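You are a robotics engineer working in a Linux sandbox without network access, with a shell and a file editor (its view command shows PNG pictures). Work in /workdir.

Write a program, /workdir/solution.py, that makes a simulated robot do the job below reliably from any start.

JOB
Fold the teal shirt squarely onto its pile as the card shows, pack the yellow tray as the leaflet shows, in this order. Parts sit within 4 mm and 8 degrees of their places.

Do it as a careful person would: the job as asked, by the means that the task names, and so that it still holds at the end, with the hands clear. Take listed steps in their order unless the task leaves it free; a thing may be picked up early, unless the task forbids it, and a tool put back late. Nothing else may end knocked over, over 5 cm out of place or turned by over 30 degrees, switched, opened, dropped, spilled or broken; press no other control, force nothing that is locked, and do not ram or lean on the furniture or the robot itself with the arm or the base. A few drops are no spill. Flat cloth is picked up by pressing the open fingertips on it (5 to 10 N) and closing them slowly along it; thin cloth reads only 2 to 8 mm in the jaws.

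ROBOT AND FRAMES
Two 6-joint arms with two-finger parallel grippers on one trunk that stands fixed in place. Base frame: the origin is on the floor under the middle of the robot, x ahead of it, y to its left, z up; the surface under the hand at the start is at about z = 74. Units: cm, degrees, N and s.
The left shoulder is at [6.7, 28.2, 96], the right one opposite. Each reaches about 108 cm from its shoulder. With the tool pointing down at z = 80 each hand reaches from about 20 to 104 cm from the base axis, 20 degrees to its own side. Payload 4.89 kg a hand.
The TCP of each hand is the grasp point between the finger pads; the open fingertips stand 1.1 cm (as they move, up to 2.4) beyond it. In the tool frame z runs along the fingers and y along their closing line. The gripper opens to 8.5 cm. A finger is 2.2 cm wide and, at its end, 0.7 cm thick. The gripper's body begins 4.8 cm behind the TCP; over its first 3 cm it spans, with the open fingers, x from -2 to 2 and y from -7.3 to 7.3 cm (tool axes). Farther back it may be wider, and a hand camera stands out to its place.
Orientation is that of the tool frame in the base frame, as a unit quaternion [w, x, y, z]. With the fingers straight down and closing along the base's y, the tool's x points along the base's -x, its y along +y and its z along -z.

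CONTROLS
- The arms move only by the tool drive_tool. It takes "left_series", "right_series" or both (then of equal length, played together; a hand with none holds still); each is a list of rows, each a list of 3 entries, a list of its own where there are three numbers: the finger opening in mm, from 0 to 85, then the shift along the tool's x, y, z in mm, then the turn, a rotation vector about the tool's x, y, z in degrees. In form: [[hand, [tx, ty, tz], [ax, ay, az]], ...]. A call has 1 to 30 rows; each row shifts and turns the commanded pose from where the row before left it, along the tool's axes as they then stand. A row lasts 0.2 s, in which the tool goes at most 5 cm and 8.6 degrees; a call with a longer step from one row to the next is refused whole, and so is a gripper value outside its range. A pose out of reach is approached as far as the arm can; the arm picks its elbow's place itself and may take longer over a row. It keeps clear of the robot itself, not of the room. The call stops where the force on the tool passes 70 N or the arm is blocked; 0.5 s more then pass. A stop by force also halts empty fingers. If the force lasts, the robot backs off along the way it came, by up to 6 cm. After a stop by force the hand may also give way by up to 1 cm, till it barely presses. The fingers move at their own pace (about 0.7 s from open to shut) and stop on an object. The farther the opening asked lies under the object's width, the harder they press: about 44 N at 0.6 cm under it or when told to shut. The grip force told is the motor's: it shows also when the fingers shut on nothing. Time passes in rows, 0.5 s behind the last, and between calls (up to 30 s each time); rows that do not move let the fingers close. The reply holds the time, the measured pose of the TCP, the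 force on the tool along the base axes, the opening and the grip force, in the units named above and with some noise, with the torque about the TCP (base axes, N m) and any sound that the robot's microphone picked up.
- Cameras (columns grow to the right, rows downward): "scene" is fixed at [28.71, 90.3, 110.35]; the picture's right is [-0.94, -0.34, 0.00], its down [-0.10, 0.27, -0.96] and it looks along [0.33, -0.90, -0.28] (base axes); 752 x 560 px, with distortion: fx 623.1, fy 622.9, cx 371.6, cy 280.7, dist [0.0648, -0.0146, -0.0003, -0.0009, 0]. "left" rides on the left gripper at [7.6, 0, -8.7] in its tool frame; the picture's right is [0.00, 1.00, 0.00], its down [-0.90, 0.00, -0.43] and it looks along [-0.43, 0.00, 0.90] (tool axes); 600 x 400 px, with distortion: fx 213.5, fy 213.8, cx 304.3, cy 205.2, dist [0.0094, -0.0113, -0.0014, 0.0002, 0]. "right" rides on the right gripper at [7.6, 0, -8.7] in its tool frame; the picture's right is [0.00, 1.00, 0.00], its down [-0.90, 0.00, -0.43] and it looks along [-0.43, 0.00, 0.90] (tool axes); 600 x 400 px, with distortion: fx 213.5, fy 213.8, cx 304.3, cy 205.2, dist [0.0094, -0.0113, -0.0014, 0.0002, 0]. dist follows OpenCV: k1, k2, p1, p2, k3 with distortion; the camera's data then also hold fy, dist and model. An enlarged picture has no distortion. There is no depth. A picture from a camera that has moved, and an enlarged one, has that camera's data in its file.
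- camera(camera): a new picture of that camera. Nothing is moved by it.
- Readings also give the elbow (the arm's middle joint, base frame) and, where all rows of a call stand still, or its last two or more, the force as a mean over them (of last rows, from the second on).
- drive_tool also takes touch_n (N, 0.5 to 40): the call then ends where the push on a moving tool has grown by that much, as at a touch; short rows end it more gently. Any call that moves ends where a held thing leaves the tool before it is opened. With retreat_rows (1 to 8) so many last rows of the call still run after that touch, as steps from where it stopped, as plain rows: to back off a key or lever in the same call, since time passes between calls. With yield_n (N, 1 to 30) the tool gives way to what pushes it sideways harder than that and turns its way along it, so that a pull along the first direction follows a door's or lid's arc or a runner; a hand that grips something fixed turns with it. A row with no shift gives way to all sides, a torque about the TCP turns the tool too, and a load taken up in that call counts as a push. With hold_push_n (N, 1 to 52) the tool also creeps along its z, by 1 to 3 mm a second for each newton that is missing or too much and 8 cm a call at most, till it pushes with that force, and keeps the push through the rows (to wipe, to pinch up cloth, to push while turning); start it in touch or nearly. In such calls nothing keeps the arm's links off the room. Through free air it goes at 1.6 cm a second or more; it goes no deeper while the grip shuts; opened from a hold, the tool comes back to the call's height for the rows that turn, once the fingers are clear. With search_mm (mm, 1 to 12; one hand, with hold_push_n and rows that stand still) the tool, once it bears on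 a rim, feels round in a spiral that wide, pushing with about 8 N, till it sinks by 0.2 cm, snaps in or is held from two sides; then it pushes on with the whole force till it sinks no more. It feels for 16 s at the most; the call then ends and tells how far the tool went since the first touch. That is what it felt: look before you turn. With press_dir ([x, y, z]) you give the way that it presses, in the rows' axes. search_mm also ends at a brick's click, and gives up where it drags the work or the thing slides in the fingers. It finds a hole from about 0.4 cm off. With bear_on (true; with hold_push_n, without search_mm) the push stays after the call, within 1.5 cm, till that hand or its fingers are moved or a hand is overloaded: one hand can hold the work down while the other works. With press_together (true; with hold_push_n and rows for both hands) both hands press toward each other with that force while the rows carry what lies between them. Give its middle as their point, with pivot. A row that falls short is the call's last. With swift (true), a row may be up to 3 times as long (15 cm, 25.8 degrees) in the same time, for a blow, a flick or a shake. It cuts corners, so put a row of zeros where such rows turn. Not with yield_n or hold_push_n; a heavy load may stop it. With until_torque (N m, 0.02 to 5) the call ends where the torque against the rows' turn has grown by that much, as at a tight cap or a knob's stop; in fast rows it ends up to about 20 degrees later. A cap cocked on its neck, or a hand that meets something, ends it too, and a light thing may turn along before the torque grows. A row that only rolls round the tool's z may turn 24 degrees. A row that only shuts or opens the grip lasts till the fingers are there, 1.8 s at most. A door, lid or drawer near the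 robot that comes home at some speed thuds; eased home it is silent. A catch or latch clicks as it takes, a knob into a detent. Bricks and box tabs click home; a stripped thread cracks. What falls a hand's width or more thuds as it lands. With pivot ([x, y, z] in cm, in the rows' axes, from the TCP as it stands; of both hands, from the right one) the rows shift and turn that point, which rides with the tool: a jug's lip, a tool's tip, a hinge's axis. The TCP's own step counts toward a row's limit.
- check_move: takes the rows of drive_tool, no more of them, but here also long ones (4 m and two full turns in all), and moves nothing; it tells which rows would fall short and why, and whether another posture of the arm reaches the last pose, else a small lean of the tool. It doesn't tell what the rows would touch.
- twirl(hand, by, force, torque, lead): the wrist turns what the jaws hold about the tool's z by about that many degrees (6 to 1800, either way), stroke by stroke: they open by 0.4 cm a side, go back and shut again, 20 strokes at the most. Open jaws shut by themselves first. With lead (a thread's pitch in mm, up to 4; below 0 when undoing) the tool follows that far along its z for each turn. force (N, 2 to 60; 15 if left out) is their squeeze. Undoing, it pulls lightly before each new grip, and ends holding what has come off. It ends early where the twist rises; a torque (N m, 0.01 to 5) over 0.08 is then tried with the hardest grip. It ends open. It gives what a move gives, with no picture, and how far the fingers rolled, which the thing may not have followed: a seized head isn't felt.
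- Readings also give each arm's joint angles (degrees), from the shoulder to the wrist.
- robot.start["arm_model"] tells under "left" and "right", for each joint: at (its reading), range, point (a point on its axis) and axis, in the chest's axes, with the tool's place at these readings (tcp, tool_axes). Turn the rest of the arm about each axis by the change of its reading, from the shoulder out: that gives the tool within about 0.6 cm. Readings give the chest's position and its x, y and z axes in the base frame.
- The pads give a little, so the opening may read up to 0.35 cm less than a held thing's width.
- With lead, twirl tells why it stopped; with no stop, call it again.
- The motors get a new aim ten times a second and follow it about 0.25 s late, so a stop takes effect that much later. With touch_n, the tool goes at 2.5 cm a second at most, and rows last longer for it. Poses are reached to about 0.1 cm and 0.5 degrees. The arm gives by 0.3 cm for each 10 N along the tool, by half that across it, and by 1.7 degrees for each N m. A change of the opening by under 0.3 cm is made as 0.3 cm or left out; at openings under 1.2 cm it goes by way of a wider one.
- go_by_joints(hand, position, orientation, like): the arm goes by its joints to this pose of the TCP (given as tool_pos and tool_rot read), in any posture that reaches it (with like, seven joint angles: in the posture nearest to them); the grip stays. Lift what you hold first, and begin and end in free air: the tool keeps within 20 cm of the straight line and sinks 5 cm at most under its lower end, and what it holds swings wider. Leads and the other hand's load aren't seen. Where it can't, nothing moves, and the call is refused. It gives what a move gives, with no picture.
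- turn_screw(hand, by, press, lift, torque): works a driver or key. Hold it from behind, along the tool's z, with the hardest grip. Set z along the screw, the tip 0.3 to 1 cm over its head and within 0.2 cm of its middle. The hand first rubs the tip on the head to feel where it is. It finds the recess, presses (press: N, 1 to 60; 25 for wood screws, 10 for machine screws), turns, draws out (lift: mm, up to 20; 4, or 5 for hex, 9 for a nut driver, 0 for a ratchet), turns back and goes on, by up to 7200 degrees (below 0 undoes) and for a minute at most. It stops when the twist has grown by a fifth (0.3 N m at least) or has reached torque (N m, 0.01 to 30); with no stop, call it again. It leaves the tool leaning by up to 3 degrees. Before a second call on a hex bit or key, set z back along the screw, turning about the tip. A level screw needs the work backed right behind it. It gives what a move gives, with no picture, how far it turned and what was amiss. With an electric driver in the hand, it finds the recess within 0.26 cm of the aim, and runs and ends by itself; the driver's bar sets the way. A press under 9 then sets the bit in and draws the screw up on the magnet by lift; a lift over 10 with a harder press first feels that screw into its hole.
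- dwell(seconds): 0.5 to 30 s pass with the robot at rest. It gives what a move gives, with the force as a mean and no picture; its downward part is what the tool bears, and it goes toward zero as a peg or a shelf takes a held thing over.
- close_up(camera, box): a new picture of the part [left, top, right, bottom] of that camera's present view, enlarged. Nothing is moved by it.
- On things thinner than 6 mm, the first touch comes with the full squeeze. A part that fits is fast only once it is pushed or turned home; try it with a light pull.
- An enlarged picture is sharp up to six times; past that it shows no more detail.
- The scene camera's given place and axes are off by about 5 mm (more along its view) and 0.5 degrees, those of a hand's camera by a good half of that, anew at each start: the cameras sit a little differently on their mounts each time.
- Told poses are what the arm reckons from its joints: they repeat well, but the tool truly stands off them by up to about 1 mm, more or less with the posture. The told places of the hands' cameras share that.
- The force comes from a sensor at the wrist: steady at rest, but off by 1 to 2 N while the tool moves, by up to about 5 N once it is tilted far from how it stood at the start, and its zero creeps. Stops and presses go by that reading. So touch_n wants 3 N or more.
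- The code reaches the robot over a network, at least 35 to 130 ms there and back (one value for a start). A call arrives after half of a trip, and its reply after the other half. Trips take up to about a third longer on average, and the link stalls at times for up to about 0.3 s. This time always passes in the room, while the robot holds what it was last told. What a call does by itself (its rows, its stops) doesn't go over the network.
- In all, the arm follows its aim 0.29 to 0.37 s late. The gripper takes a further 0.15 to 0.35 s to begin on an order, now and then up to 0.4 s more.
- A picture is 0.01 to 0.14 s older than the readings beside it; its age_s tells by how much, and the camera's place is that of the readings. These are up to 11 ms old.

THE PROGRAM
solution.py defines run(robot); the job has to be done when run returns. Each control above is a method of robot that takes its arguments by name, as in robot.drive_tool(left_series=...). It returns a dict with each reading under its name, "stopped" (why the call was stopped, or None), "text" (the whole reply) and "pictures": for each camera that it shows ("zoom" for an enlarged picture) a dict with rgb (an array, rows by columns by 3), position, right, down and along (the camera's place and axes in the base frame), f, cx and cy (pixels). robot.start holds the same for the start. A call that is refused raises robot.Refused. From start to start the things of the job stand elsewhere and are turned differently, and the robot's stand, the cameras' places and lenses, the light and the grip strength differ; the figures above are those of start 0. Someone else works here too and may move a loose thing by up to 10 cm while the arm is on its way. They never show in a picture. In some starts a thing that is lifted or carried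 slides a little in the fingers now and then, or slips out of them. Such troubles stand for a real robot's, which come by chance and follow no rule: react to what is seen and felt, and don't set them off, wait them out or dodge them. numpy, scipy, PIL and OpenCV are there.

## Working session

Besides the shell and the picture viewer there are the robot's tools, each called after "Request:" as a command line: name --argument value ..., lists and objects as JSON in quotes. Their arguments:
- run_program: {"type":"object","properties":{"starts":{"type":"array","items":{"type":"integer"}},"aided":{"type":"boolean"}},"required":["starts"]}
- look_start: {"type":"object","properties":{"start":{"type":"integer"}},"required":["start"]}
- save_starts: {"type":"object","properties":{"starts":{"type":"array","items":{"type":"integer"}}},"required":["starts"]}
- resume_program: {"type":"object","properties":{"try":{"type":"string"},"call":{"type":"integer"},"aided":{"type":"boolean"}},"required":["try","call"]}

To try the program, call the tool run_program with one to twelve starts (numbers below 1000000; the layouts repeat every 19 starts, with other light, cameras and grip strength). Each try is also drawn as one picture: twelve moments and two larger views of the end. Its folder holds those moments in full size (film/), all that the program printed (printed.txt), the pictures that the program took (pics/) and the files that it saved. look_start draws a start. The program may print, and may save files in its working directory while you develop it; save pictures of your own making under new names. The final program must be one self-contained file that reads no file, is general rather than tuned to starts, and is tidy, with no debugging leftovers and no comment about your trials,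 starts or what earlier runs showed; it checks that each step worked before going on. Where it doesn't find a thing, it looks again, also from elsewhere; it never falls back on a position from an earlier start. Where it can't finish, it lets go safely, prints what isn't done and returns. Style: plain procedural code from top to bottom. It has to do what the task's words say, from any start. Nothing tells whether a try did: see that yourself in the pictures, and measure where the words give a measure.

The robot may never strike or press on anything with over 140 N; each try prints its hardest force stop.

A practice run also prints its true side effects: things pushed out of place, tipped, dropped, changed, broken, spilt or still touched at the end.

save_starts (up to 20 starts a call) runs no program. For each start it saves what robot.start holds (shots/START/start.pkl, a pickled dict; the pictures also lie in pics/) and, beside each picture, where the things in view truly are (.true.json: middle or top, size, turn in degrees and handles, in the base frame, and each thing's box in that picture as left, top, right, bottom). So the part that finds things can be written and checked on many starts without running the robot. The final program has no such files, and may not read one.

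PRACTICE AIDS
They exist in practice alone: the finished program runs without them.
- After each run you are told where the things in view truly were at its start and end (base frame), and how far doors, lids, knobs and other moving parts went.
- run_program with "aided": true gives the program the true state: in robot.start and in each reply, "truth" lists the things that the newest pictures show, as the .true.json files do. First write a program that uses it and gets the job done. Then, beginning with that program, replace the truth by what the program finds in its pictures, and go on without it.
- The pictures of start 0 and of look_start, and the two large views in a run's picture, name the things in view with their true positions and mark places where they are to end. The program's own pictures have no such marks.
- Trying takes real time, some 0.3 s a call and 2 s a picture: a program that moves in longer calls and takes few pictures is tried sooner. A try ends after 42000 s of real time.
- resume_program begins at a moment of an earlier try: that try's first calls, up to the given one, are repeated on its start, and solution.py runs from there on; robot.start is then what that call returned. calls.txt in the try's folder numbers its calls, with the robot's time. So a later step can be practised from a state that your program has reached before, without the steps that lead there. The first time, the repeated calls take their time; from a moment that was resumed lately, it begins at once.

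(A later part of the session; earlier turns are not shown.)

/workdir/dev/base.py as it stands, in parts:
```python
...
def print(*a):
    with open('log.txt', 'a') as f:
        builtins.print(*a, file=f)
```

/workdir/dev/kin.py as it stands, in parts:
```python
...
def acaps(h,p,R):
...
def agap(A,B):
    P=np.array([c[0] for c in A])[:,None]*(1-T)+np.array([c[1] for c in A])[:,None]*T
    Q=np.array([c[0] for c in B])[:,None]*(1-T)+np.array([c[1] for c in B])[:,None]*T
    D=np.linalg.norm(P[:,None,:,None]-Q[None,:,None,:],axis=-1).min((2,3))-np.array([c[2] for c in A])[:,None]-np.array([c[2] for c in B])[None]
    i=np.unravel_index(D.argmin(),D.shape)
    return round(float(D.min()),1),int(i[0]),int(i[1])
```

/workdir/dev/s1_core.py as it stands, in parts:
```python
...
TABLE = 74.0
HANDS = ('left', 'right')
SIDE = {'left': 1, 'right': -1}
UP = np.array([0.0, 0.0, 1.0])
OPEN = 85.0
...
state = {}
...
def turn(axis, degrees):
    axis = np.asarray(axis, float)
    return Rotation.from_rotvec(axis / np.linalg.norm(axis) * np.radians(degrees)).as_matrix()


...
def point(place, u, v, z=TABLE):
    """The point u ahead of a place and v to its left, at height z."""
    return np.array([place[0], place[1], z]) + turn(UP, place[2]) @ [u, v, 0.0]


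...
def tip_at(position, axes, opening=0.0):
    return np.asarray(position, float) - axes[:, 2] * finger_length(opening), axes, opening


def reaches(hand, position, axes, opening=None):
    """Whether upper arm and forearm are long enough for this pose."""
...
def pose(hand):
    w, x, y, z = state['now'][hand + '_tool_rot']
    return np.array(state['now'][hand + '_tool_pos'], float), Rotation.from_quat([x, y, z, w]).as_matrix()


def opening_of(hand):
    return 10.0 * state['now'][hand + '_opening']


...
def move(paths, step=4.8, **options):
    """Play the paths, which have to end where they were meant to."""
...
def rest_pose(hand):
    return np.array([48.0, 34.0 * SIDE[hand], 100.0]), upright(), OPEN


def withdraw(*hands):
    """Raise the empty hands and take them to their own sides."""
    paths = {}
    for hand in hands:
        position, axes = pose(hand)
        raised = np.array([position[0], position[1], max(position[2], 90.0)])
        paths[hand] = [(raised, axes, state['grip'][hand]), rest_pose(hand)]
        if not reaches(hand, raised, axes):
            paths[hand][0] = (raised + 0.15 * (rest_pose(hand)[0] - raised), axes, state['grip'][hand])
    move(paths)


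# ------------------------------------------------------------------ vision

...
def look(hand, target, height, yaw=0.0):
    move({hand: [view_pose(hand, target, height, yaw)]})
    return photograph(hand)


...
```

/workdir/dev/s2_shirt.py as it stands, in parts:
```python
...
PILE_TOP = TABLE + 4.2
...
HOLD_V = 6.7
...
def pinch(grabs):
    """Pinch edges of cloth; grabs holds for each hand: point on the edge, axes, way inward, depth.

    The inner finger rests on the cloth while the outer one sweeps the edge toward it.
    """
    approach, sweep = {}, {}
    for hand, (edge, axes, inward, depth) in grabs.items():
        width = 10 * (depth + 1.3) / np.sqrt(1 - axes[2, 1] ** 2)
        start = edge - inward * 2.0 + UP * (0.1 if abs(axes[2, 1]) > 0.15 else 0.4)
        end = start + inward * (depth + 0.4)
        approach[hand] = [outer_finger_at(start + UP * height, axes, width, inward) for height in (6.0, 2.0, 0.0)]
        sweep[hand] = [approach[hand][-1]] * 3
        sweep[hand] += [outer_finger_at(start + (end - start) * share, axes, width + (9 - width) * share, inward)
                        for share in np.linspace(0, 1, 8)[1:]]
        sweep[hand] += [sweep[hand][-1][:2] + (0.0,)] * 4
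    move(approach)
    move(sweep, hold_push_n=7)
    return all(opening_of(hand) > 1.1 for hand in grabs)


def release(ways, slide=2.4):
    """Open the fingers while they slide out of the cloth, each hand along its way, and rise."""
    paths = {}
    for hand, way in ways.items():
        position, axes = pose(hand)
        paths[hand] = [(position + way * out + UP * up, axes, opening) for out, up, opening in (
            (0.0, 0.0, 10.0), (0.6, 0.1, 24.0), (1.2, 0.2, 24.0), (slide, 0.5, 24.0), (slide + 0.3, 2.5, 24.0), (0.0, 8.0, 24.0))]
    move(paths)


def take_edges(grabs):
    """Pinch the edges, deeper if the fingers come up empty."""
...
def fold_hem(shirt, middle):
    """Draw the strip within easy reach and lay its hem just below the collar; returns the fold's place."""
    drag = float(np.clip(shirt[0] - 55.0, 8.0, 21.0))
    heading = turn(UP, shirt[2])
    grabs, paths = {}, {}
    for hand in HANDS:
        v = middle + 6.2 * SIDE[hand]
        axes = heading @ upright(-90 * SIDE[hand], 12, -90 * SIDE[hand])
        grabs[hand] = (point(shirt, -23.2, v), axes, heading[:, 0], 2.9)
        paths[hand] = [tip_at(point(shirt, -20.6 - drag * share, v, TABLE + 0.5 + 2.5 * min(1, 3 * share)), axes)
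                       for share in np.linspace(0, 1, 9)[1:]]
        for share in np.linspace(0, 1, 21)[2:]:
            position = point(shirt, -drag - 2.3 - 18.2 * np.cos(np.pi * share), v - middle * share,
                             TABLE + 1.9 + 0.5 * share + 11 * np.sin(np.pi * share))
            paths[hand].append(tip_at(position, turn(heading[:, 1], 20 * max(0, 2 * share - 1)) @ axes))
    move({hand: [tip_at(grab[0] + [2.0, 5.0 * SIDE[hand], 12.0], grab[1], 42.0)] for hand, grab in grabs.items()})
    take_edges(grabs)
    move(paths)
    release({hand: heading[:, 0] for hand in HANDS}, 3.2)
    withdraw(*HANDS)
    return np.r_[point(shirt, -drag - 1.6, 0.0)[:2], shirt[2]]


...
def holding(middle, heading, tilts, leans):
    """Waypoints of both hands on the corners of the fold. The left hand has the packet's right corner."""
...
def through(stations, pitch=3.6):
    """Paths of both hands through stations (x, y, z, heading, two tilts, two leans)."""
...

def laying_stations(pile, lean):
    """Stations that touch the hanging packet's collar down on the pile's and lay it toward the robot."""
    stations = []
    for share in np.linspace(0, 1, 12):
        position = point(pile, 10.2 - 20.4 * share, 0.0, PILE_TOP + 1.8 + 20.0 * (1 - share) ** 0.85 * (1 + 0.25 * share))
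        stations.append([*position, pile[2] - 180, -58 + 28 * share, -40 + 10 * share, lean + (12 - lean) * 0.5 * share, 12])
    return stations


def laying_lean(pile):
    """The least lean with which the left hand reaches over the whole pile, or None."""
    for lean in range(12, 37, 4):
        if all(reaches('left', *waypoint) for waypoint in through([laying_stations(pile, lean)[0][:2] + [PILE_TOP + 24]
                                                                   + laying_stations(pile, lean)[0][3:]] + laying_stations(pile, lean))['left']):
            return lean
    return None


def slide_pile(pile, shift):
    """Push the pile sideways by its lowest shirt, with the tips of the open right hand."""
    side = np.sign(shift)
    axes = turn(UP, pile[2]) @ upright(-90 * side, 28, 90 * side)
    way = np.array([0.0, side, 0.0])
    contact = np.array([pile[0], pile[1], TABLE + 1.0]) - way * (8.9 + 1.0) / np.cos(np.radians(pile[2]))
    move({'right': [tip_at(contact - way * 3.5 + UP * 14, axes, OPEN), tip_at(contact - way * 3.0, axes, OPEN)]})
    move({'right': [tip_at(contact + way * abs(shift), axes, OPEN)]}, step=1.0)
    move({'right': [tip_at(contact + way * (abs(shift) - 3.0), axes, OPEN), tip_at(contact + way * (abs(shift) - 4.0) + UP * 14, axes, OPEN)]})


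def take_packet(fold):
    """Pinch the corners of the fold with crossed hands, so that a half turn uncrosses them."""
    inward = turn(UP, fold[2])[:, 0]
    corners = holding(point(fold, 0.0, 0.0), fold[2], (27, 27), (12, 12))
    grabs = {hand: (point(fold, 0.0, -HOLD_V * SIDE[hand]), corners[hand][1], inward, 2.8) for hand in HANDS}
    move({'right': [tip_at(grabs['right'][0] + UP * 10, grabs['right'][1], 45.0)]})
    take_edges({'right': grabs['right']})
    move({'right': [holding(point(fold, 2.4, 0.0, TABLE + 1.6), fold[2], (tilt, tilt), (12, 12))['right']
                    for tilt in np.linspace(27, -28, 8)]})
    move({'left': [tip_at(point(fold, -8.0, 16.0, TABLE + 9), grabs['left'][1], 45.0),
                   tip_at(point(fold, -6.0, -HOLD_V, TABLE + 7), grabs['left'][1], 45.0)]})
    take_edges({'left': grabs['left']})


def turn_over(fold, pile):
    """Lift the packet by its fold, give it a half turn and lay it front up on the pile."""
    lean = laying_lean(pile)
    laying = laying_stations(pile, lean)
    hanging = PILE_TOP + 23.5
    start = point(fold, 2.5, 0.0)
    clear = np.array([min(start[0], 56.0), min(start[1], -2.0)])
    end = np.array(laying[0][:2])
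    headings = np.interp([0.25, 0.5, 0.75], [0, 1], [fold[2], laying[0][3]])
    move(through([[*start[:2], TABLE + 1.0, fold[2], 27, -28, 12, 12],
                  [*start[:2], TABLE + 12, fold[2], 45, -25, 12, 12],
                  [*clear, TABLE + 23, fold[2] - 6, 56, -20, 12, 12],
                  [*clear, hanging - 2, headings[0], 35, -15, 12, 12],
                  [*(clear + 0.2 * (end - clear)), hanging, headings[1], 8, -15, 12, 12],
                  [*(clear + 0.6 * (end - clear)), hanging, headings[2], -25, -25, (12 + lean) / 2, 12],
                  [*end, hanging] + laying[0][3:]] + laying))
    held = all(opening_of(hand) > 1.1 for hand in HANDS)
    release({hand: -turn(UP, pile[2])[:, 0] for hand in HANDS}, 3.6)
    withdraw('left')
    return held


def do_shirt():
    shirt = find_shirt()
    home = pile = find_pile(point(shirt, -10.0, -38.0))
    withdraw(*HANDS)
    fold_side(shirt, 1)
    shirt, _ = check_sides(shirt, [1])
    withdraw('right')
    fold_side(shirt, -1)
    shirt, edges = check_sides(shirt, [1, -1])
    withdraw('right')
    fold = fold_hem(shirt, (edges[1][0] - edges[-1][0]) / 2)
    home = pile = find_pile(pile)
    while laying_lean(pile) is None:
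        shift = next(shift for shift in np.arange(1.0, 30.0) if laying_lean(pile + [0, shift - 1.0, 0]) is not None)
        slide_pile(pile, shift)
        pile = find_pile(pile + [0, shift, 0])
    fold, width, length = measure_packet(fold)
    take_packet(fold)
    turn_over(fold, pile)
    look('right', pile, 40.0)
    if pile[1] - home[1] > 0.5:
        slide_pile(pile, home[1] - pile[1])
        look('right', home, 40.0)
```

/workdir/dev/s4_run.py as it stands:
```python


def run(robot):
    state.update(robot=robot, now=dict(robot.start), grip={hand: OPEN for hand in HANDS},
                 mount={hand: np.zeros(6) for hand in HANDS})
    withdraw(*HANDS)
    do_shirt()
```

```bash
cd /workdir/dev; cat base.py | head -60; cat e7.py
```

```text
import numpy as np, cv2, pickle
from scipy.spatial.transform import Rotation as Rot
np.set_printoptions(precision=2, suppress=True, linewidth=200)
TABLE = 74.0
DOWN = np.diag([-1.0, 1.0, -1.0])
S = {}

def turn(axis, deg):
    a = np.asarray(axis, float)
    return Rot.from_rotvec(a / np.linalg.norm(a) * np.radians(deg)).as_matrix()

def frame(yaw=0.0, lean=0.0, toward=0.0):
    t = np.radians(toward)
    return turn([np.sin(t), -np.cos(t), 0], lean) @ turn([0, 0, 1], yaw) @ DOWN

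def note(r):
    S.setdefault('r', {}).update(r)
    return r

def begin(robot):
    S['robot'] = robot
    note(robot.start)
    S['grip'] = {h: (85.0 if robot.start[h+'_opening']>8 else 0.0) for h in ('left','right')}

def pose(h):
    r = S['r']
    w, x, y, z = r[h + '_tool_rot']
    return np.array(r[h + '_tool_pos'], float), Rot.from_quat([x, y, z, w]).as_matrix()

def make_rows(paths, step, spin):
    n = max(len(p) for p in paths.values())
    cur = {h: pose(h) + (S['grip'][h],) for h in paths}
    rows = {h: [] for h in paths}
    for k in range(n):
        goal = {}
        count = 1
        for h, path in paths.items():
            w = path[min(k, len(path) - 1)]
            p = np.array(w[0], float); R = w[1]
            g = w[2] if len(w) > 2 else cur[h][2]
            rv = Rot.from_matrix(cur[h][1].T @ R).as_rotvec()
            goal[h] = p, R, g, rv
            count = max(count, int(np.ceil(np.linalg.norm(p - cur[h][0]) / step - 1e-6)), int(np.ceil(np.degrees(np.linalg.norm(rv)) / spin - 1e-6)))
        for h in paths:
            p0, R0, g0 = cur[h]
            p, R, g, rv = goal[h]
            for i in range(count):
                Ri = R0 @ Rot.from_rotvec(rv * i / count).as_matrix()
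                rows[h].append([float(g0 + (g - g0) * (i + 1) / count), (Ri.T @ (p - p0) * 10 / count).tolist(), np.degrees(rv / count).tolist()])
            cur[h] = p, R, g
    return rows

def drive(rows, **kw):
    n = len(next(iter(rows.values())))
    for i in range(0, n, 30):
        r = note(S['robot'].drive_tool(**{h + '_series': v[i:i + 30] for h, v in rows.items()}, **kw))
        for h, v in rows.items():
            S['grip'][h] = v[i:i + 30][-1][0]
        extra = [l for l in r['text'].split('\n') if not l.startswith(('time_s', 'left_', 'right_', 'chest', 'left joints allow', 'right joints allow'))]
        if extra: print('  note:', extra)
def tipmove(paths, **kw):
    return move(**{h: [at(p, R) for p, R in v] for h, v in paths.items()}, **kw)

def ext(w):
    s = -0.093 + w / 114.3
    return 1.1 + 5.715 * (np.sqrt(1 - s * s) - 0.759)

def finger(p, R, w, inward):
    """pose that puts the lowest corner of the outer finger at p"""
    s = np.sign(R[:, 1] @ inward)
    return (np.array(p, float) + R[:, 1] * s * (w / 20 + 0.7) - R[:, 2] * ext(w) + [0, 0, 0.75 * abs(R[2, 0])], R, w)

def clamp(spots, force=6, n=7):
    """hand -> edge point, R, inward, depth, w0, slide"""
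    go, work = {}, {}
    for h, (p, R, d, depth, w0, slide) in spots.items():
        p = np.array(p, float); d = np.array(d, float)
        a = p - d * 2.2
        go[h] = [finger(a + [0, 0, 7], R, w0, d), finger(a + [0, 0, 2], R, w0, d), finger(a + [0, 0, .1], R, w0, d)]
        path = [finger(a + [0, 0, .1], R, w0, d)] * 2
        path += [finger(a + d * slide * k + [0, 0, .1], R, w0, d) for k in (1/3, 2/3, 1)]
        a = a + d * slide; b = p + d * (depth - 1.4)
        path += [finger(a + (b - a) * k + [0, 0, .1], R, w0 + (9 - w0) * k, d) for k in np.linspace(0, 1, n + 1)[1:]]
        path += [path[-1][:2] + (0,)] * 4
        work[h] = path
    move(**go)
    move(opts=dict(hold_push_n=force), **work); show('clamp')

def flip(x0, yc, pile, mode):
    ang = pile['yaw'] + 90
    P = np.r_[pile['centre'][:2], 78.2]
    X = lambda d: turn([1, 0, 0], -d)
    us = {'left': 3.0, 'right': 18.0}
    t0 = {'left': [12, 12, 12, 12][mode], 'right': [15, 25, 40, 45][mode]}
    B = {'left': frame(0, 20, 0), 'right': frame(0, 0, 0)}
    R0 = {h: X(-t0[h]) @ B[h] for h in us}
    ye = yc - 9.2
    depth = 2.8
    move(**{h: [at([x0 + us[h], ye + 1, 88], R0[h], 45)] for h in us})
    sp = {'left': ((x0 + us['left'], ye, TABLE), R0['left'], (0, 1, 0), depth, 45, 0),
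          'right': ((x0 + us['right'], ye, TABLE), R0['right'], (0, 1, 0), depth, [45, 48, 55, 55][mode], [0, 0, 3.6, 3.6][mode])}
    if mode < 3:
        clamp(sp)
    else:
        clamp({'left': sp['left']})
        p, R = pose('left'); move(left=[(p + [0, 1, 6], R)])
        clamp({'right': sp['right']})
    L = 18.4 - depth + 1
    a = {h: tip_of(h) for h in us}
    Z = lambda k: turn([0, 0, 1], ang * k)
    c0 = np.array([x0 + 11.5, ye + depth, 74.6]); off = {h: np.array([a[h][0] - c0[0], 0, 0]) for h in us}
    top = P + Z(1) @ [0, -9.2, L + 1.5]
    way = []
    for k in np.linspace(0, 1, 7)[1:]:
        way.append((c0 + [0, 7 * k, (top[2] - c0[2]) * k], 0, .35 * k))
    if mode == 3: way = way[1:]
    c1 = way[-1][0]
    n = int(np.linalg.norm(top - c1) / 3) + 1
    for k in np.linspace(0, 1, n + 1)[1:]:
        k = .5 * k + .5 * (.5 - .5 * np.cos(np.pi * k))
        way.append((c1 + (top - c1) * k, k, .35 + .45 * k))
    m = len(way)
    for k in np.linspace(0, 1, 10)[1:]:
        way.append((P + Z(1) @ [0, -9.2 + (L - .5) * k, 1.8 + (L - 1.3) * (1 - k ** 1.4)], 1, .8 + .2 * k))
    def go(way):
        tipmove({h: [(c + Z(k) @ off[h], Z(k) @ X(-t0[h] + (55 + t0[h]) * t) @ B[h]) for c, k, t in way] for h in us}, step=5, spin=8.5)
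    go(way[:m]); spy('d1', top - [0, 0, 8], 22); go(way[m:])
    show('laid')
    e = Z(1)[:, 1]
    paths = {}
    for h in us:
        p, R = pose(h)
        paths[h] = [(p, R, 12), (p, R, 26), (p, R), (p, R), (p + e * 2, R), (p + e * 4, R), (p + e * 6 + [0, 0, 1], R), (p + e * 10 + [0, 0, 9], R)]
    move(**paths)
    move(left=[(pose('left')[0] + [0, 25, 8], frame(), 85)])
    move(right=[(pose('right')[0] + [0, 0, 8], frame(), 85)])
    return P

def endflip(x0, yc, v, tilt, back):
    vs = {'left': v, 'right': -v}
    Y = lambda d: turn([0, 1, 0], d)
    depth = 2.8; L = 21
    move(**{h: [at([x0, yc + vs[h] * 2.5, 92], RS[h], 45)] for h in vs})
    clamp({h: ((x0, yc + vs[h], TABLE), Y(-tilt) @ RS[h], (1, 0, 0), depth, 45, 0) for h in vs})
    paths = {}
    for h in vs:
        paths[h] = [([x0 + depth + 8 * k, yc + vs[h], 75 + (L + 1) * k], Y(-tilt * (1 - k)) @ RS[h]) for k in np.linspace(0, 1, 8)[1:]]
        paths[h] += [([x0 + depth + 8 - 14 * k, yc + vs[h], 76 + L], RS[h]) for k in np.linspace(0, 1, 7)[1:]]
    tipmove(paths)
    spy('d1', np.array([x0, yc, 85]), 22)
    tipmove({h: [([x0 + depth - 6 + 23 * k, yc + vs[h], 75.8 + (L - 1) * (1 - k ** 1.3)], Y(25 * k) @ RS[h]) for k in np.linspace(0, 1, 13)[1:]] for h in vs})
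    let_go({h: (1, 0) for h in vs}, 2.0)
    move(left=[(pose('left')[0]+[0,10,6],pose('left')[1]),([x0,yc+35,100],frame(),85)], right=[(pose('right')[0]+[0,-5,6],pose('right')[1]),([x0+8,yc,103],frame(),85)])
    topview('d2','right',(x0+11,yc),20,76.5)

def final(name, P):
    move(right=[(P - [3, 0, -28], frame(), 85)])
    topview(name, 'right', P, 20, 80.5)

def run(robot):
    begin(robot); S['scene']=robot.start['pictures']['scene']
    V=variant()
    c=truth()[0]['centre'][:2]; xc, yc = c
    pile=dict(centre=(56.6,-36.4),yaw=-93)
    side_fold(c,1,'left','right',0)
    F=frame(0,0,0)
    move(left=[([xc-15,yc+30,95],F)],right=[([xc-25,yc-30,95],F)])
    side_fold(c,-1,'right','left',0)
    move(left=[([xc-20,yc+25,95],F)],right=[([xc,yc-25,95],F)])
    drag=14
    hem_fold(c,drag,20)
    x0 = xc - drag - 1.6
    move(left=[(pose('left')[0]+[0,10,6],pose('left')[1]),([x0,yc+35,100],F,85)], right=[(pose('right')[0]+[0,-5,6],pose('right')[1]),([x0+8,yc,103],F,85)])
    topview('d0','right',(x0+11,yc),20,76.5)
    if V<8:
        move(right=[([x0+22,yc-10,98],F)])
        final('d2',flip(x0,yc,pile,V%4))
    else:
        endflip(x0,yc,[6.2,7.2][V%2],[8,20][V//2%2],0)
```

```bash
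cd /workdir/dev; python3 - <<'EOF'
import re
s=open('s1_core.py').read()
old=s[s.index("def withdraw(*hands):"):s.index("# ------------------------------------------------------------------ vision")]
new='''def within_reach(hand, position, axes, opening):
    """The waypoint, drawn toward the hand's shoulder as far as the arm needs."""
    for _ in range(40):
        if reaches(hand, position, axes):
            break
        position = position + 0.01 * (np.array([6.0, 42.0 * SIDE[hand], position[2]]) - position)
    return position, axes, opening


def withdraw(*hands):
    """Raise the empty hands and take them to their own sides."""
    paths = {}
    for hand in hands:
        position, axes = pose(hand)
        raised = np.array([position[0], position[1], max(position[2], 89.0)])
        paths[hand] = [within_reach(hand, raised, axes, state['grip'][hand]), rest_pose(hand)]
    move(paths)


'''
s=s.replace(old,new)
open('s1_core.py','w').write(s)

s=open('s2_shirt.py').read()
s=s.replace("for height in (6.0, 2.0, 0.0)]","for height in (4.0, 1.5, 0.0)]")
s=s.replace('''        paths[hand] = [(position + way * out + UP * up, axes, opening) for out, up, opening in (
            (0.0, 0.0, 10.0), (0.6, 0.1, 24.0), (1.2, 0.2, 24.0), (slide, 0.5, 24.0), (slide + 0.3, 2.5, 24.0), (0.0, 8.0, 24.0))]''',
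'''        paths[hand] = [within_reach(hand, position + way * out + UP * up, axes, opening) for out, up, opening in (
            (0.0, 0.0, 10.0), (0.6, 0.1, 24.0), (1.2, 0.2, 24.0), (slide, 0.5, 24.0), (slide + 0.3, 2.5, 24.0), (slide, 6.5, 24.0))]''')
old=s[s.index("        for share in np.linspace(0, 1, 21)[2:]:"):s.index("    move({hand: [tip_at(grab[0] + [2.0, 5.0")]
new='''        for tilt in range(20, -30, -5):
            arc = [tip_at(point(shirt, -drag - 2.3 - 18.2 * np.cos(np.pi * share), v - middle * share,
                                TABLE + 1.9 + 0.5 * share + 11 * np.sin(np.pi * share)),
                          turn(heading[:, 1], tilt * max(0, 2 * share - 1)) @ axes) for share in np.linspace(0, 1, 21)[2:]]
            if all(reaches(hand, position + heading[:, 0] * 3.5, axes) for position, axes, _ in arc):
                break
        paths[hand] += arc
'''
s=s.replace(old,new)
old=s[s.index("def laying_stations"):s.index("def slide_pile")]
new='''def laying_stations(pile, lean):
    """Stations that touch the hanging packet's collar down on the pile's and lay it toward the robot."""
    stations = []
    for share in np.linspace(0, 1, 12):
        position = point(pile, 10.2 - 20.4 * share, 0.0, PILE_TOP + 1.8 + 20.0 * (1 - share) ** 0.85 * (1 + 0.25 * share))
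        stations.append([*position, pile[2] - 180, -58 + 50 * share, -40 + 28 * share, lean, 12])
    return [stations[0][:2] + [PILE_TOP + 23.5] + stations[0][3:]] + stations


def laying_lean(pile):
    """The least lean with which the left hand reaches over the whole pile, or None."""
    for lean in range(20, 37, 4):
        if all(reaches('left', position + UP, axes) for position, axes, _ in through(laying_stations(pile, lean))['left']):
            return lean
    return None


'''
s=s.replace(old,new)
old=s[s.index("def take_packet"):s.index("def do_shirt")]
new='''def take_packet(fold):
    """Pinch the corners of the fold with crossed hands, so that a half turn uncrosses them."""
    inward = turn(UP, fold[2])[:, 0]
    corners = holding(point(fold, 0.0, 0.0), fold[2], (30, 24), (14, 6))
    grabs = {hand: (point(fold, 0.0, -HOLD_V * SIDE[hand]), corners[hand][1], inward, 2.8) for hand in HANDS}
    move({'right': [tip_at(grabs['right'][0] + UP * 10, grabs['right'][1], 45.0)]})
    take_edges({'right': grabs['right']})
    move({'right': through([[*point(fold, 2.4, 0.0, TABLE + 1.2), fold[2], 0, 24, 0, 6],
                            [*point(fold, 2.8, 0.0, TABLE + 3.0), fold[2], 0, -28, 0, 0]])['right']})
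    move({'left': [tip_at(point(fold, -9.0, 16.0, TABLE + 8), grabs['left'][1], 45.0),
                   tip_at(point(fold, -6.0, -HOLD_V, TABLE + 5), grabs['left'][1], 45.0)]})
    take_edges({'left': grabs['left']})


def turn_over(fold, pile):
    """Lift the packet by its fold, give it a half turn and lay it front up on the pile."""
    lean = laying_lean(pile)
    laying = laying_stations(pile, lean)
    end, hanging = np.array(laying[0][:2]), laying[0][2]
    start = point(fold, 2.5, 0.0)
    clear = np.array([min(start[0], 56.0), min(start[1], -2.0)])
    headings = np.interp([0.25, 0.5, 0.75], [0, 1], [fold[2], laying[0][3]])
    move(through([[*start[:2], TABLE + 2.0, fold[2], 30, -28, 14, 0],
                  [*start[:2], TABLE + 12, fold[2], 45, -25, 14, 4],
                  [*clear, TABLE + 23, fold[2] - 6, 56, -20, 14, 10],
                  [*clear, hanging - 2, headings[0], 35, -15, 16, 12],
                  [*(clear + 0.2 * (end - clear)), hanging, headings[1], 8, -15, 18, 12],
                  [*(clear + 0.6 * (end - clear)), hanging, headings[2], -25, -25, (18 + lean) / 2, 12]] + laying))
    held = all(opening_of(hand) > 1.1 for hand in HANDS)
    release({hand: -turn(UP, pile[2])[:, 0] for hand in HANDS}, 3.6)
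    withdraw('left')
    return held


'''
s=s.replace(old,new)
open('s2_shirt.py','w').write(s)
EOF
python3 mock.py s1_core.py,s2_shirt.py,s4_run.py 0 1 2 3 4 5 6 7 8 9 10 11 12 13 14 15 16 17 18
```

```text
0 t 136 shift [3.0, -3.0] hang 9.4 {'turn_over<do_shirt': ((1.8, 1, 7), np.float64(80.2), np.float64(67.3)), 'release<turn_over': ((-1.8, 1, 7), np.float64(75.7), np.float64(34.9)), 'withdraw<turn_over': ((-1.5, 1, 7), np.float64(75.7), np.float64(34.9))}
1 t 140 shift [6.0, -6.0] hang 9.8 {'release<fold_side': ((2.4, 1, 7), np.float64(80.3), np.float64(79.8)), 'withdraw<fold_side': ((2.9, 1, 7), np.float64(79.8), np.float64(79.7))}
2 t 118 shift [] hang 9.4 {}
3 t 117 shift [] hang 9.4 {}
4 t 145 shift [9.0, -9.0] hang 10.2 {'fold_side<do_shirt': ((3.0, 2, 0), np.float64(78.6), np.float64(79.8)), 'release<fold_side': ((2.4, 1, 7), np.float64(68.7), np.float64(77.8)), 'withdraw<fold_side': ((1.4, 1, 7), np.float64(68.7), np.float64(78.6))}
5 t 148 shift [11.0, -11.0] hang 9.8 {'fold_side<do_shirt': ((1.8, 2, 0), np.float64(79.8), np.float64(79.8)), 'release<fold_side': ((1.0, 1, 7), np.float64(70.1), np.float64(79.8)), 'withdraw<fold_side': ((1.6, 1, 7), np.float64(70.0), np.float64(79.7))}
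6 t 119 shift [] hang 9.8 {}
7 t 117 shift [] hang 9.8 {}
8 t 119 shift [] hang 9.4 {}
9 t 118 shift [] hang 9.4 {}
10 t 142 shift [10.0, -10.0] hang 10.2 {'pinch<take_edges': ((2.9, 2, 0), np.float64(69.2), np.float64(72.2))}
11 t 119 shift [] hang 9.8 {'withdraw<fold_side': ((3.4, 7, 1), np.float64(80.2), np.float64(79.8))}
12 t 117 shift [] hang 9.8 {}
13 t 115 shift [] hang 9.0 {}
14 t 118 shift [] hang 9.4 {}
15 t 136 shift [3.0, -3.0] hang 9.8 {}
16 t 138 shift [2.0, -2.0] hang 9.8 {'pinch<take_edges': ((2.9, 2, 0), np.float64(69.2), np.float64(72.2))}
17 t 140 shift [8.0, -8.0] hang 9.4 {'release<fold_side': ((2.2, 1, 7), np.float64(80.3), np.float64(80.5)), 'withdraw<fold_side': ((2.9, 1, 7), np.float64(80.5), np.float64(80.4))}
18 t 141 shift [4.0, -4.0] hang 9.4 {'withdraw<fold_side': ((3.4, 2, 0), np.float64(65.6), np.float64(74.1))}
```

```bash
cd /workdir/dev; cat > ../tmp/scan.py <<'EOF'
import sys; sys.path.insert(0,'/workdir/dev')
import kin, numpy as np
G={}
exec(open('s1_core.py').read()+open('s2_shirt.py').read(),G)
for pile in [(52.5,-58.6+d,12) for d in (3,5,7,9,11,14)]+[(56,-50.6,-5),(53.6,-36,23),(50,-45,-20),(50,-45,20),(59,-51,-4)]:
    pile=np.array(pile); 
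    out=[]
    for lean in (20,28,36):
        P=G['through'](G['laying_stations'](pile,lean))
        way=-G['turn']([0,0,1],pile[2])[:,0]
        for h in P: P[h].append((P[h][-1][0]+way*3.9+[0,0,3],P[h][-1][1],0))
        g=[];sp=[]
        for a,b in zip(P['left'],P['right']):
            s,A=kin.acaps('left',a[0],a[1]); _,B=kin.acaps('right',b[0],b[1]); g.append(kin.agap(A,B)); sp.append(s)
        out.append((lean,min(g),round(float(max(sp)),1)))
    print(pile,G['laying_lean'](pile),out)
EOF
python3 ../tmp/scan.py
```

```text
[ 52.5 -55.6  12. ] 32 [(20, (-2.5, 1, 7), 83.4), (28, (-2.2, 1, 7), 81.1), (36, (-1.3, 1, 7), 79.0)]
[ 52.5 -53.6  12. ] 24 [(20, (-2.2, 1, 7), 81.6), (28, (-1.5, 1, 7), 79.2), (36, (-0.2, 1, 7), 77.2)]
[ 52.5 -51.6  12. ] 20 [(20, (-1.6, 1, 7), 79.8), (28, (-0.5, 1, 7), 77.4), (36, (0.9, 1, 7), 75.3)]
[ 52.5 -49.6  12. ] 20 [(20, (-0.8, 1, 7), 77.9), (28, (0.5, 1, 7), 75.6), (36, (2.2, 1, 7), 73.5)]
[ 52.5 -47.6  12. ] 20 [(20, (0.1, 1, 7), 76.1), (28, (1.7, 1, 7), 73.8), (36, (3.5, 1, 7), 71.7)]
[ 52.5 -44.6  12. ] 20 [(20, (1.7, 1, 7), 73.4), (28, (3.5, 1, 7), 71.1), (36, (5.4, 2, 7), 69.1)]
[ 56.  -50.6  -5. ] 20 [(20, (4.4, 8, 6), 80.1), (28, (6.3, 8, 6), 78.4), (36, (8.2, 8, 6), 77.2)]
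[ 53.6 -36.   23. ] 20 [(20, (4.1, 1, 7), 67.1), (28, (5.6, 1, 7), 64.6), (36, (6.4, 2, 7), 62.3)]
[ 50 -45 -20] 20 [(20, (4.4, 8, 6), 73.1), (28, (6.3, 8, 6), 72.1), (36, (8.2, 8, 6), 71.8)]
[ 50 -45  20] 20 [(20, (-2.7, 1, 7), 73.4), (28, (-1.2, 2, 7), 70.9), (36, (-0.7, 2, 7), 68.6)]
[ 59 -51  -4] 28 [(20, (4.4, 8, 6), 81.9), (28, (6.3, 8, 6), 80.2), (36, (8.2, 8, 6), 79.0)]
```

```bash
cd /workdir/dev; cat > ../tmp/scan.py <<'EOF'
import sys; sys.path.insert(0,'/workdir/dev')
import kin, numpy as np
G={}
exec(open('s1_core.py').read()+open('s2_shirt.py').read(),G)
def ls(pile,lean,tl,tr,lr):
    st=G['laying_stations'](pile,lean)
    for s,k in zip(st,np.r_[0,np.linspace(0,1,12)]):
        s[4]=-58+(58+tl)*k; s[5]=-40+(40+tr)*k; s[7]=12+(lr-12)*k
    return st
for pile in [(52.5,-58.6+d,12) for d in (3,6,9)]:
  for tl,tr,lr in ((0,0,12),(10,0,12),(10,10,12),(10,-10,12),(0,0,0),(10,0,0),(0,0,25)):
    pile=np.array(pile); 
    out=[]
    for lean in (28,36):
        P=G['through'](ls(pile,lean,tl,tr,lr))
        way=-G['turn']([0,0,1],pile[2])[:,0]
        for h in P: P[h].append((P[h][-1][0]+way*3.9+[0,0,3],P[h][-1][1],0))
        g=[];sp=[]
        for a,b in zip(P['left'],P['right']):
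            s,A=kin.acaps('left',a[0],a[1]); _,B=kin.acaps('right',b[0],b[1]); g.append(kin.agap(A,B)); sp.append(s)
        out.append((lean,min(g),round(float(max(sp)),1)))
    print(pile,tl,tr,lr,out)
EOF
python3 ../tmp/scan.py
```

```text
[ 52.5 -55.6  12. ] 0 0 12 [(28, (0.9, 1, 7), 81.1), (36, (1.4, 1, 7), 79.0)]
[ 52.5 -55.6  12. ] 10 0 12 [(28, (4.6, 1, 7), 81.1), (36, (4.7, 1, 7), 79.0)]
[ 52.5 -55.6  12. ] 10 10 12 [(28, (4.9, 1, 7), 81.1), (36, (5.0, 1, 7), 79.0)]
[ 52.5 -55.6  12. ] 10 -10 12 [(28, (4.3, 1, 7), 81.1), (36, (4.5, 1, 7), 79.0)]
[ 52.5 -55.6  12. ] 0 0 0 [(28, (1.4, 1, 7), 81.1), (36, (1.6, 1, 7), 79.0)]
[ 52.5 -55.6  12. ] 10 0 0 [(28, (4.6, 8, 6), 81.1), (36, (5.0, 1, 7), 79.0)]
[ 52.5 -55.6  12. ] 0 0 25 [(28, (0.6, 1, 7), 81.1), (36, (1.3, 1, 7), 79.0)]
[ 52.5 -52.6  12. ] 0 0 12 [(28, (1.9, 1, 7), 78.3), (36, (2.7, 1, 7), 76.2)]
[ 52.5 -52.6  12. ] 10 0 12 [(28, (5.5, 1, 7), 78.3), (36, (5.9, 1, 7), 76.2)]
[ 52.5 -52.6  12. ] 10 10 12 [(28, (5.7, 1, 7), 78.3), (36, (6.1, 1, 7), 76.2)]
[ 52.5 -52.6  12. ] 10 -10 12 [(28, (5.3, 1, 7), 78.3), (36, (5.8, 1, 7), 76.2)]
[ 52.5 -52.6  12. ] 0 0 0 [(28, (2.3, 1, 7), 78.3), (36, (2.8, 1, 7), 76.2)]
[ 52.5 -52.6  12. ] 10 0 0 [(28, (4.6, 8, 6), 78.3), (36, (6.1, 1, 7), 76.2)]
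[ 52.5 -52.6  12. ] 0 0 25 [(28, (1.7, 1, 7), 78.3), (36, (2.6, 1, 7), 76.2)]
[ 52.5 -49.6  12. ] 0 0 12 [(28, (3.2, 1, 7), 75.6), (36, (4.2, 1, 7), 73.5)]
[ 52.5 -49.6  12. ] 10 0 12 [(28, (6.3, 8, 6), 75.6), (36, (7.3, 1, 7), 73.5)]
[ 52.5 -49.6  12. ] 10 10 12 [(28, (6.3, 8, 6), 75.6), (36, (7.4, 1, 7), 73.5)]
[ 52.5 -49.6  12. ] 10 -10 12 [(28, (6.3, 8, 6), 75.6), (36, (7.3, 1, 7), 73.5)]
[ 52.5 -49.6  12. ] 0 0 0 [(28, (3.5, 1, 7), 75.6), (36, (4.3, 1, 7), 73.5)]
[ 52.5 -49.6  12. ] 10 0 0 [(28, (4.6, 8, 6), 75.6), (36, (6.2, 3, 6), 73.5)]
[ 52.5 -49.6  12. ] 0 0 25 [(28, (3.1, 1, 7), 75.6), (36, (4.3, 1, 7), 73.5)]
```

```bash
cd /workdir/dev; python3 - <<'EOF'
s=open('s2_shirt.py').read()
s=s.replace('''    stations = []
    for share in np.linspace(0, 1, 12):''','''    stations = []
    last_tilt = np.clip(4.0 * (55.0 - pile[0]), -15.0, 10.0)
    for share in np.linspace(0, 1, 12):''')
s=s.replace("-58 + 50 * share, -40 + 28 * share, lean, 12])","-58 + (58 + last_tilt) * share, -40 + 25 * share, lean, 12])")
open('s2_shirt.py','w').write(s)
EOF
cat > dbg.py <<'EOF'


# ---- debug tail
import traceback, functools, time as _time
np.set_printoptions(precision=2, suppress=True, linewidth=200)
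_LOG = []
def log(*a):
    with open('log.txt', 'a') as f:
        f.write('[%6.1f #%d] ' % (state['now'].get('time_s', 0), state.get('n', 0)) + ' '.join(str(x) for x in a) + '\n')
def _short(x):
    if isinstance(x, dict):
        return '{pic}' if 'rgb' in x else '{' + ', '.join(f'{k}: {_short(v)}' for k, v in x.items()) + '}'
    if isinstance(x, (list, tuple)):
        return '(' + ', '.join(_short(v) for v in x[:8]) + ')'
    if isinstance(x, np.ndarray):
        return str(x) if x.size < 9 else '[..]'
    if isinstance(x, float):
        return '%.2f' % x
    return str(x)[:30]
def _wrap(name, args=False):
    f = globals()[name]
    @functools.wraps(f)
    def g(*a, **k):
        if args: log('>', name, _short(a))
        t = _time.process_time()
        r = f(*a, **k)
        log('<', name, _short(r), 'open %.1f %.1f' % (opening_of('left'), opening_of('right')), 'cpu %.1f' % (_time.process_time() - t))
        return r
    globals()[name] = g
_call = call
def call(control, **arguments):
    reply = _call(control, **arguments)
    state['n'] = state.get('n', 0) + 1
    extra = [l for l in reply['text'].split('\n') if l and not l.startswith(('time_s', 'left_', 'right_', 'chest', 'left joints allow', 'right joints allow'))]
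    if control != 'camera' and (extra or reply['stopped']): log('NOTE', control, reply['stopped'], extra)
    if control == 'camera': log('picture', arguments)
    return reply
for _n in WRAP_RESULT:
    if _n in globals(): _wrap(_n)
for _n in WRAP_ARGS:
    if _n in globals(): _wrap(_n, True)
_run = run
def run(robot):
    try:
        _run(robot)
    except Exception as e:
        log(traceback.format_exc()); print('EXC', repr(e)[:200])
    log('mount', state['mount'])
EOF
cat > mk.sh <<'EOF'
#!/bin/bash
# mk.sh files... : build a debugging solution.py
cd /workdir/dev
cat "$@" > ../solution.py
cat >> ../solution.py <<'EOT'

WRAP_RESULT = ['find_shirt','find_pile','search','fit','pinch','check_sides','cloth_edge','measure_packet','find_tray','locate','find_item']
WRAP_ARGS = ['fold_side','fold_hem','slide_pile','take_packet','turn_over','pick','place','relay','pack','square_up']
EOT
cat dbg.py >> ../solution.py
python3 -c "import ast;ast.parse(open('/workdir/solution.py').read())"
EOF
chmod +x mk.sh
python3 mock.py s1_core.py,s2_shirt.py,s4_run.py 0 7 13 15
cat > t_run1.py <<'EOF'


def run(robot):
    state.update(robot=robot, now=dict(robot.start), grip={hand: OPEN for hand in HANDS},
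                 mount={hand: np.zeros(6) for hand in HANDS})
    withdraw(*HANDS)
    look('left', (62, 36), 48)
    look('left', (82, 36), 48)
    withdraw('left')
    look('right', (88, -46), 48)
    do_shirt()
EOF
./mk.sh s1_core.py s2_shirt.py t_run1.py; ls /workdir/runs | tail -3
```

```text
0 t 136 shift [3.0, -3.0] hang 9.4 {}
7 t 117 shift [] hang 9.8 {}
13 t 115 shift [] hang 9.0 {}
15 t 136 shift [3.0, -3.0] hang 9.8 {}
010_start31
010_start50
010_start69
```

```bash
cd /workdir/dev; ls ../shots/0 ../shots/0/pics; cat ../shots/0/pics/000_right.json; cat > off.py <<'EOF'
"""offline access to the program's functions"""
import json, cv2, numpy as np, pickle, glob, sys
np.set_printoptions(precision=2, suppress=True, linewidth=200)
def program(files):
    G={}
    exec(''.join(open('/workdir/dev/'+f).read() for f in files),G)
    G['state'].update(mount={h:np.zeros(6) for h in ('left','right')})
    return G
def load(png,opening=85):
    j=json.load(open(png[:-4]+'.json'))
    pic={k:(np.array(v) if isinstance(v,list) else v) for k,v in j.items()}
    pic['rgb']=cv2.imread(png)[:,:,::-1].astype(np.float32)
    pic['hand']='left' if 'left' in png.split('/')[-1] else 'right'
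    C=np.column_stack([pic['right'],pic['down'],pic['along']])
    s,c=0.43/np.hypot(.43,.9),0.9/np.hypot(.43,.9)
    M=np.column_stack([[0,1,0],[-c,0,-s],[-s,0,c]])
    R=C@M.T
    pic['tool']=(pic['position']-R@[7.6,0,-8.7],R); pic['opening']=opening
    return pic
EOF
python3 - <<'EOF'
import sys; sys.path.insert(0,'/workdir/dev')
from off import *
import time
G=program(['s1_core.py','s2_shirt.py'])
for n in range(0,19,2):
    pics=[load(f'/workdir/shots/{n}/pics/000_right.png')]
    t=time.time()
    pl,m=G['search'](pics,map(G['teal_mask'],pics),G['SHIRT'],74,G['CLOTH_AREA'],range(-24,25,3))
    p2,sh=G['fit_cloth'](pics,G['along_outline'](G['SHIRT']),(74.2,74.3),pl,(2,1.2,1))
    T=json.load(open(f'/workdir/shots/{n}/pics/000_scene.true.json'))
    print(n,pl,round(m,2),p2,round(sh,2),round(time.time()-t,1))
EOF
```

```text
../shots/0:
pics
start.pkl

../shots/0/pics:
000_left.json
000_left.png
000_left.true.json
000_right.json
000_right.png
000_right.true.json
000_scene.json
000_scene.png
000_scene.true.json
{"position": [45.85, -16.74, 108.99], "right": [0.0008, 1.0, -0.0006], "down": [0.9026, -0.0005, 0.4305], "along": [0.4305, -0.0009, -0.9026], "f": 213.5, "cx": 304.3, "cy": 205.2, "fy": 213.8, "dist": [0.0094, -0.0113, -0.0014, 0.0002, 0], "model": "radial", "age_s": 0.045}0 [ 62.5 -15.    0. ] 0.72 [ 62.45 -15.13  -0.06] 0.65 0.1
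2 [77.5  0.   0. ] 0.62 [77.53  0.18  0.03] 0.55 0.1
4 [ 78. -15.   0.] 0.51 [ 77.66 -14.94   0.14] 0.47 0.1
6 [77.  5.  0.] 0.68 [76.92  4.76 -0.  ] 0.63 0.1
8 [78.  0.  0.] 0.65 [77.77 -0.05 -0.24] 0.66 0.1
10 [82.5 -4.5  0. ] 0.47 [82.6  -4.66  0.27] 0.5 0.1
12 [67.5  0.5  0. ] 0.82 [67.21  0.2   0.11] 0.8 0.1
14 [77.5 -5.5  0. ] 0.61 [77.38 -5.31  0.22] 0.53 0.1
16 [82. -5.  0.] 0.68 [82.16 -4.92  0.02] 0.62 0.1
18 [ 72. -15.   0.] 0.52 [ 72.11 -14.75   0.16] 0.44 0.1
```

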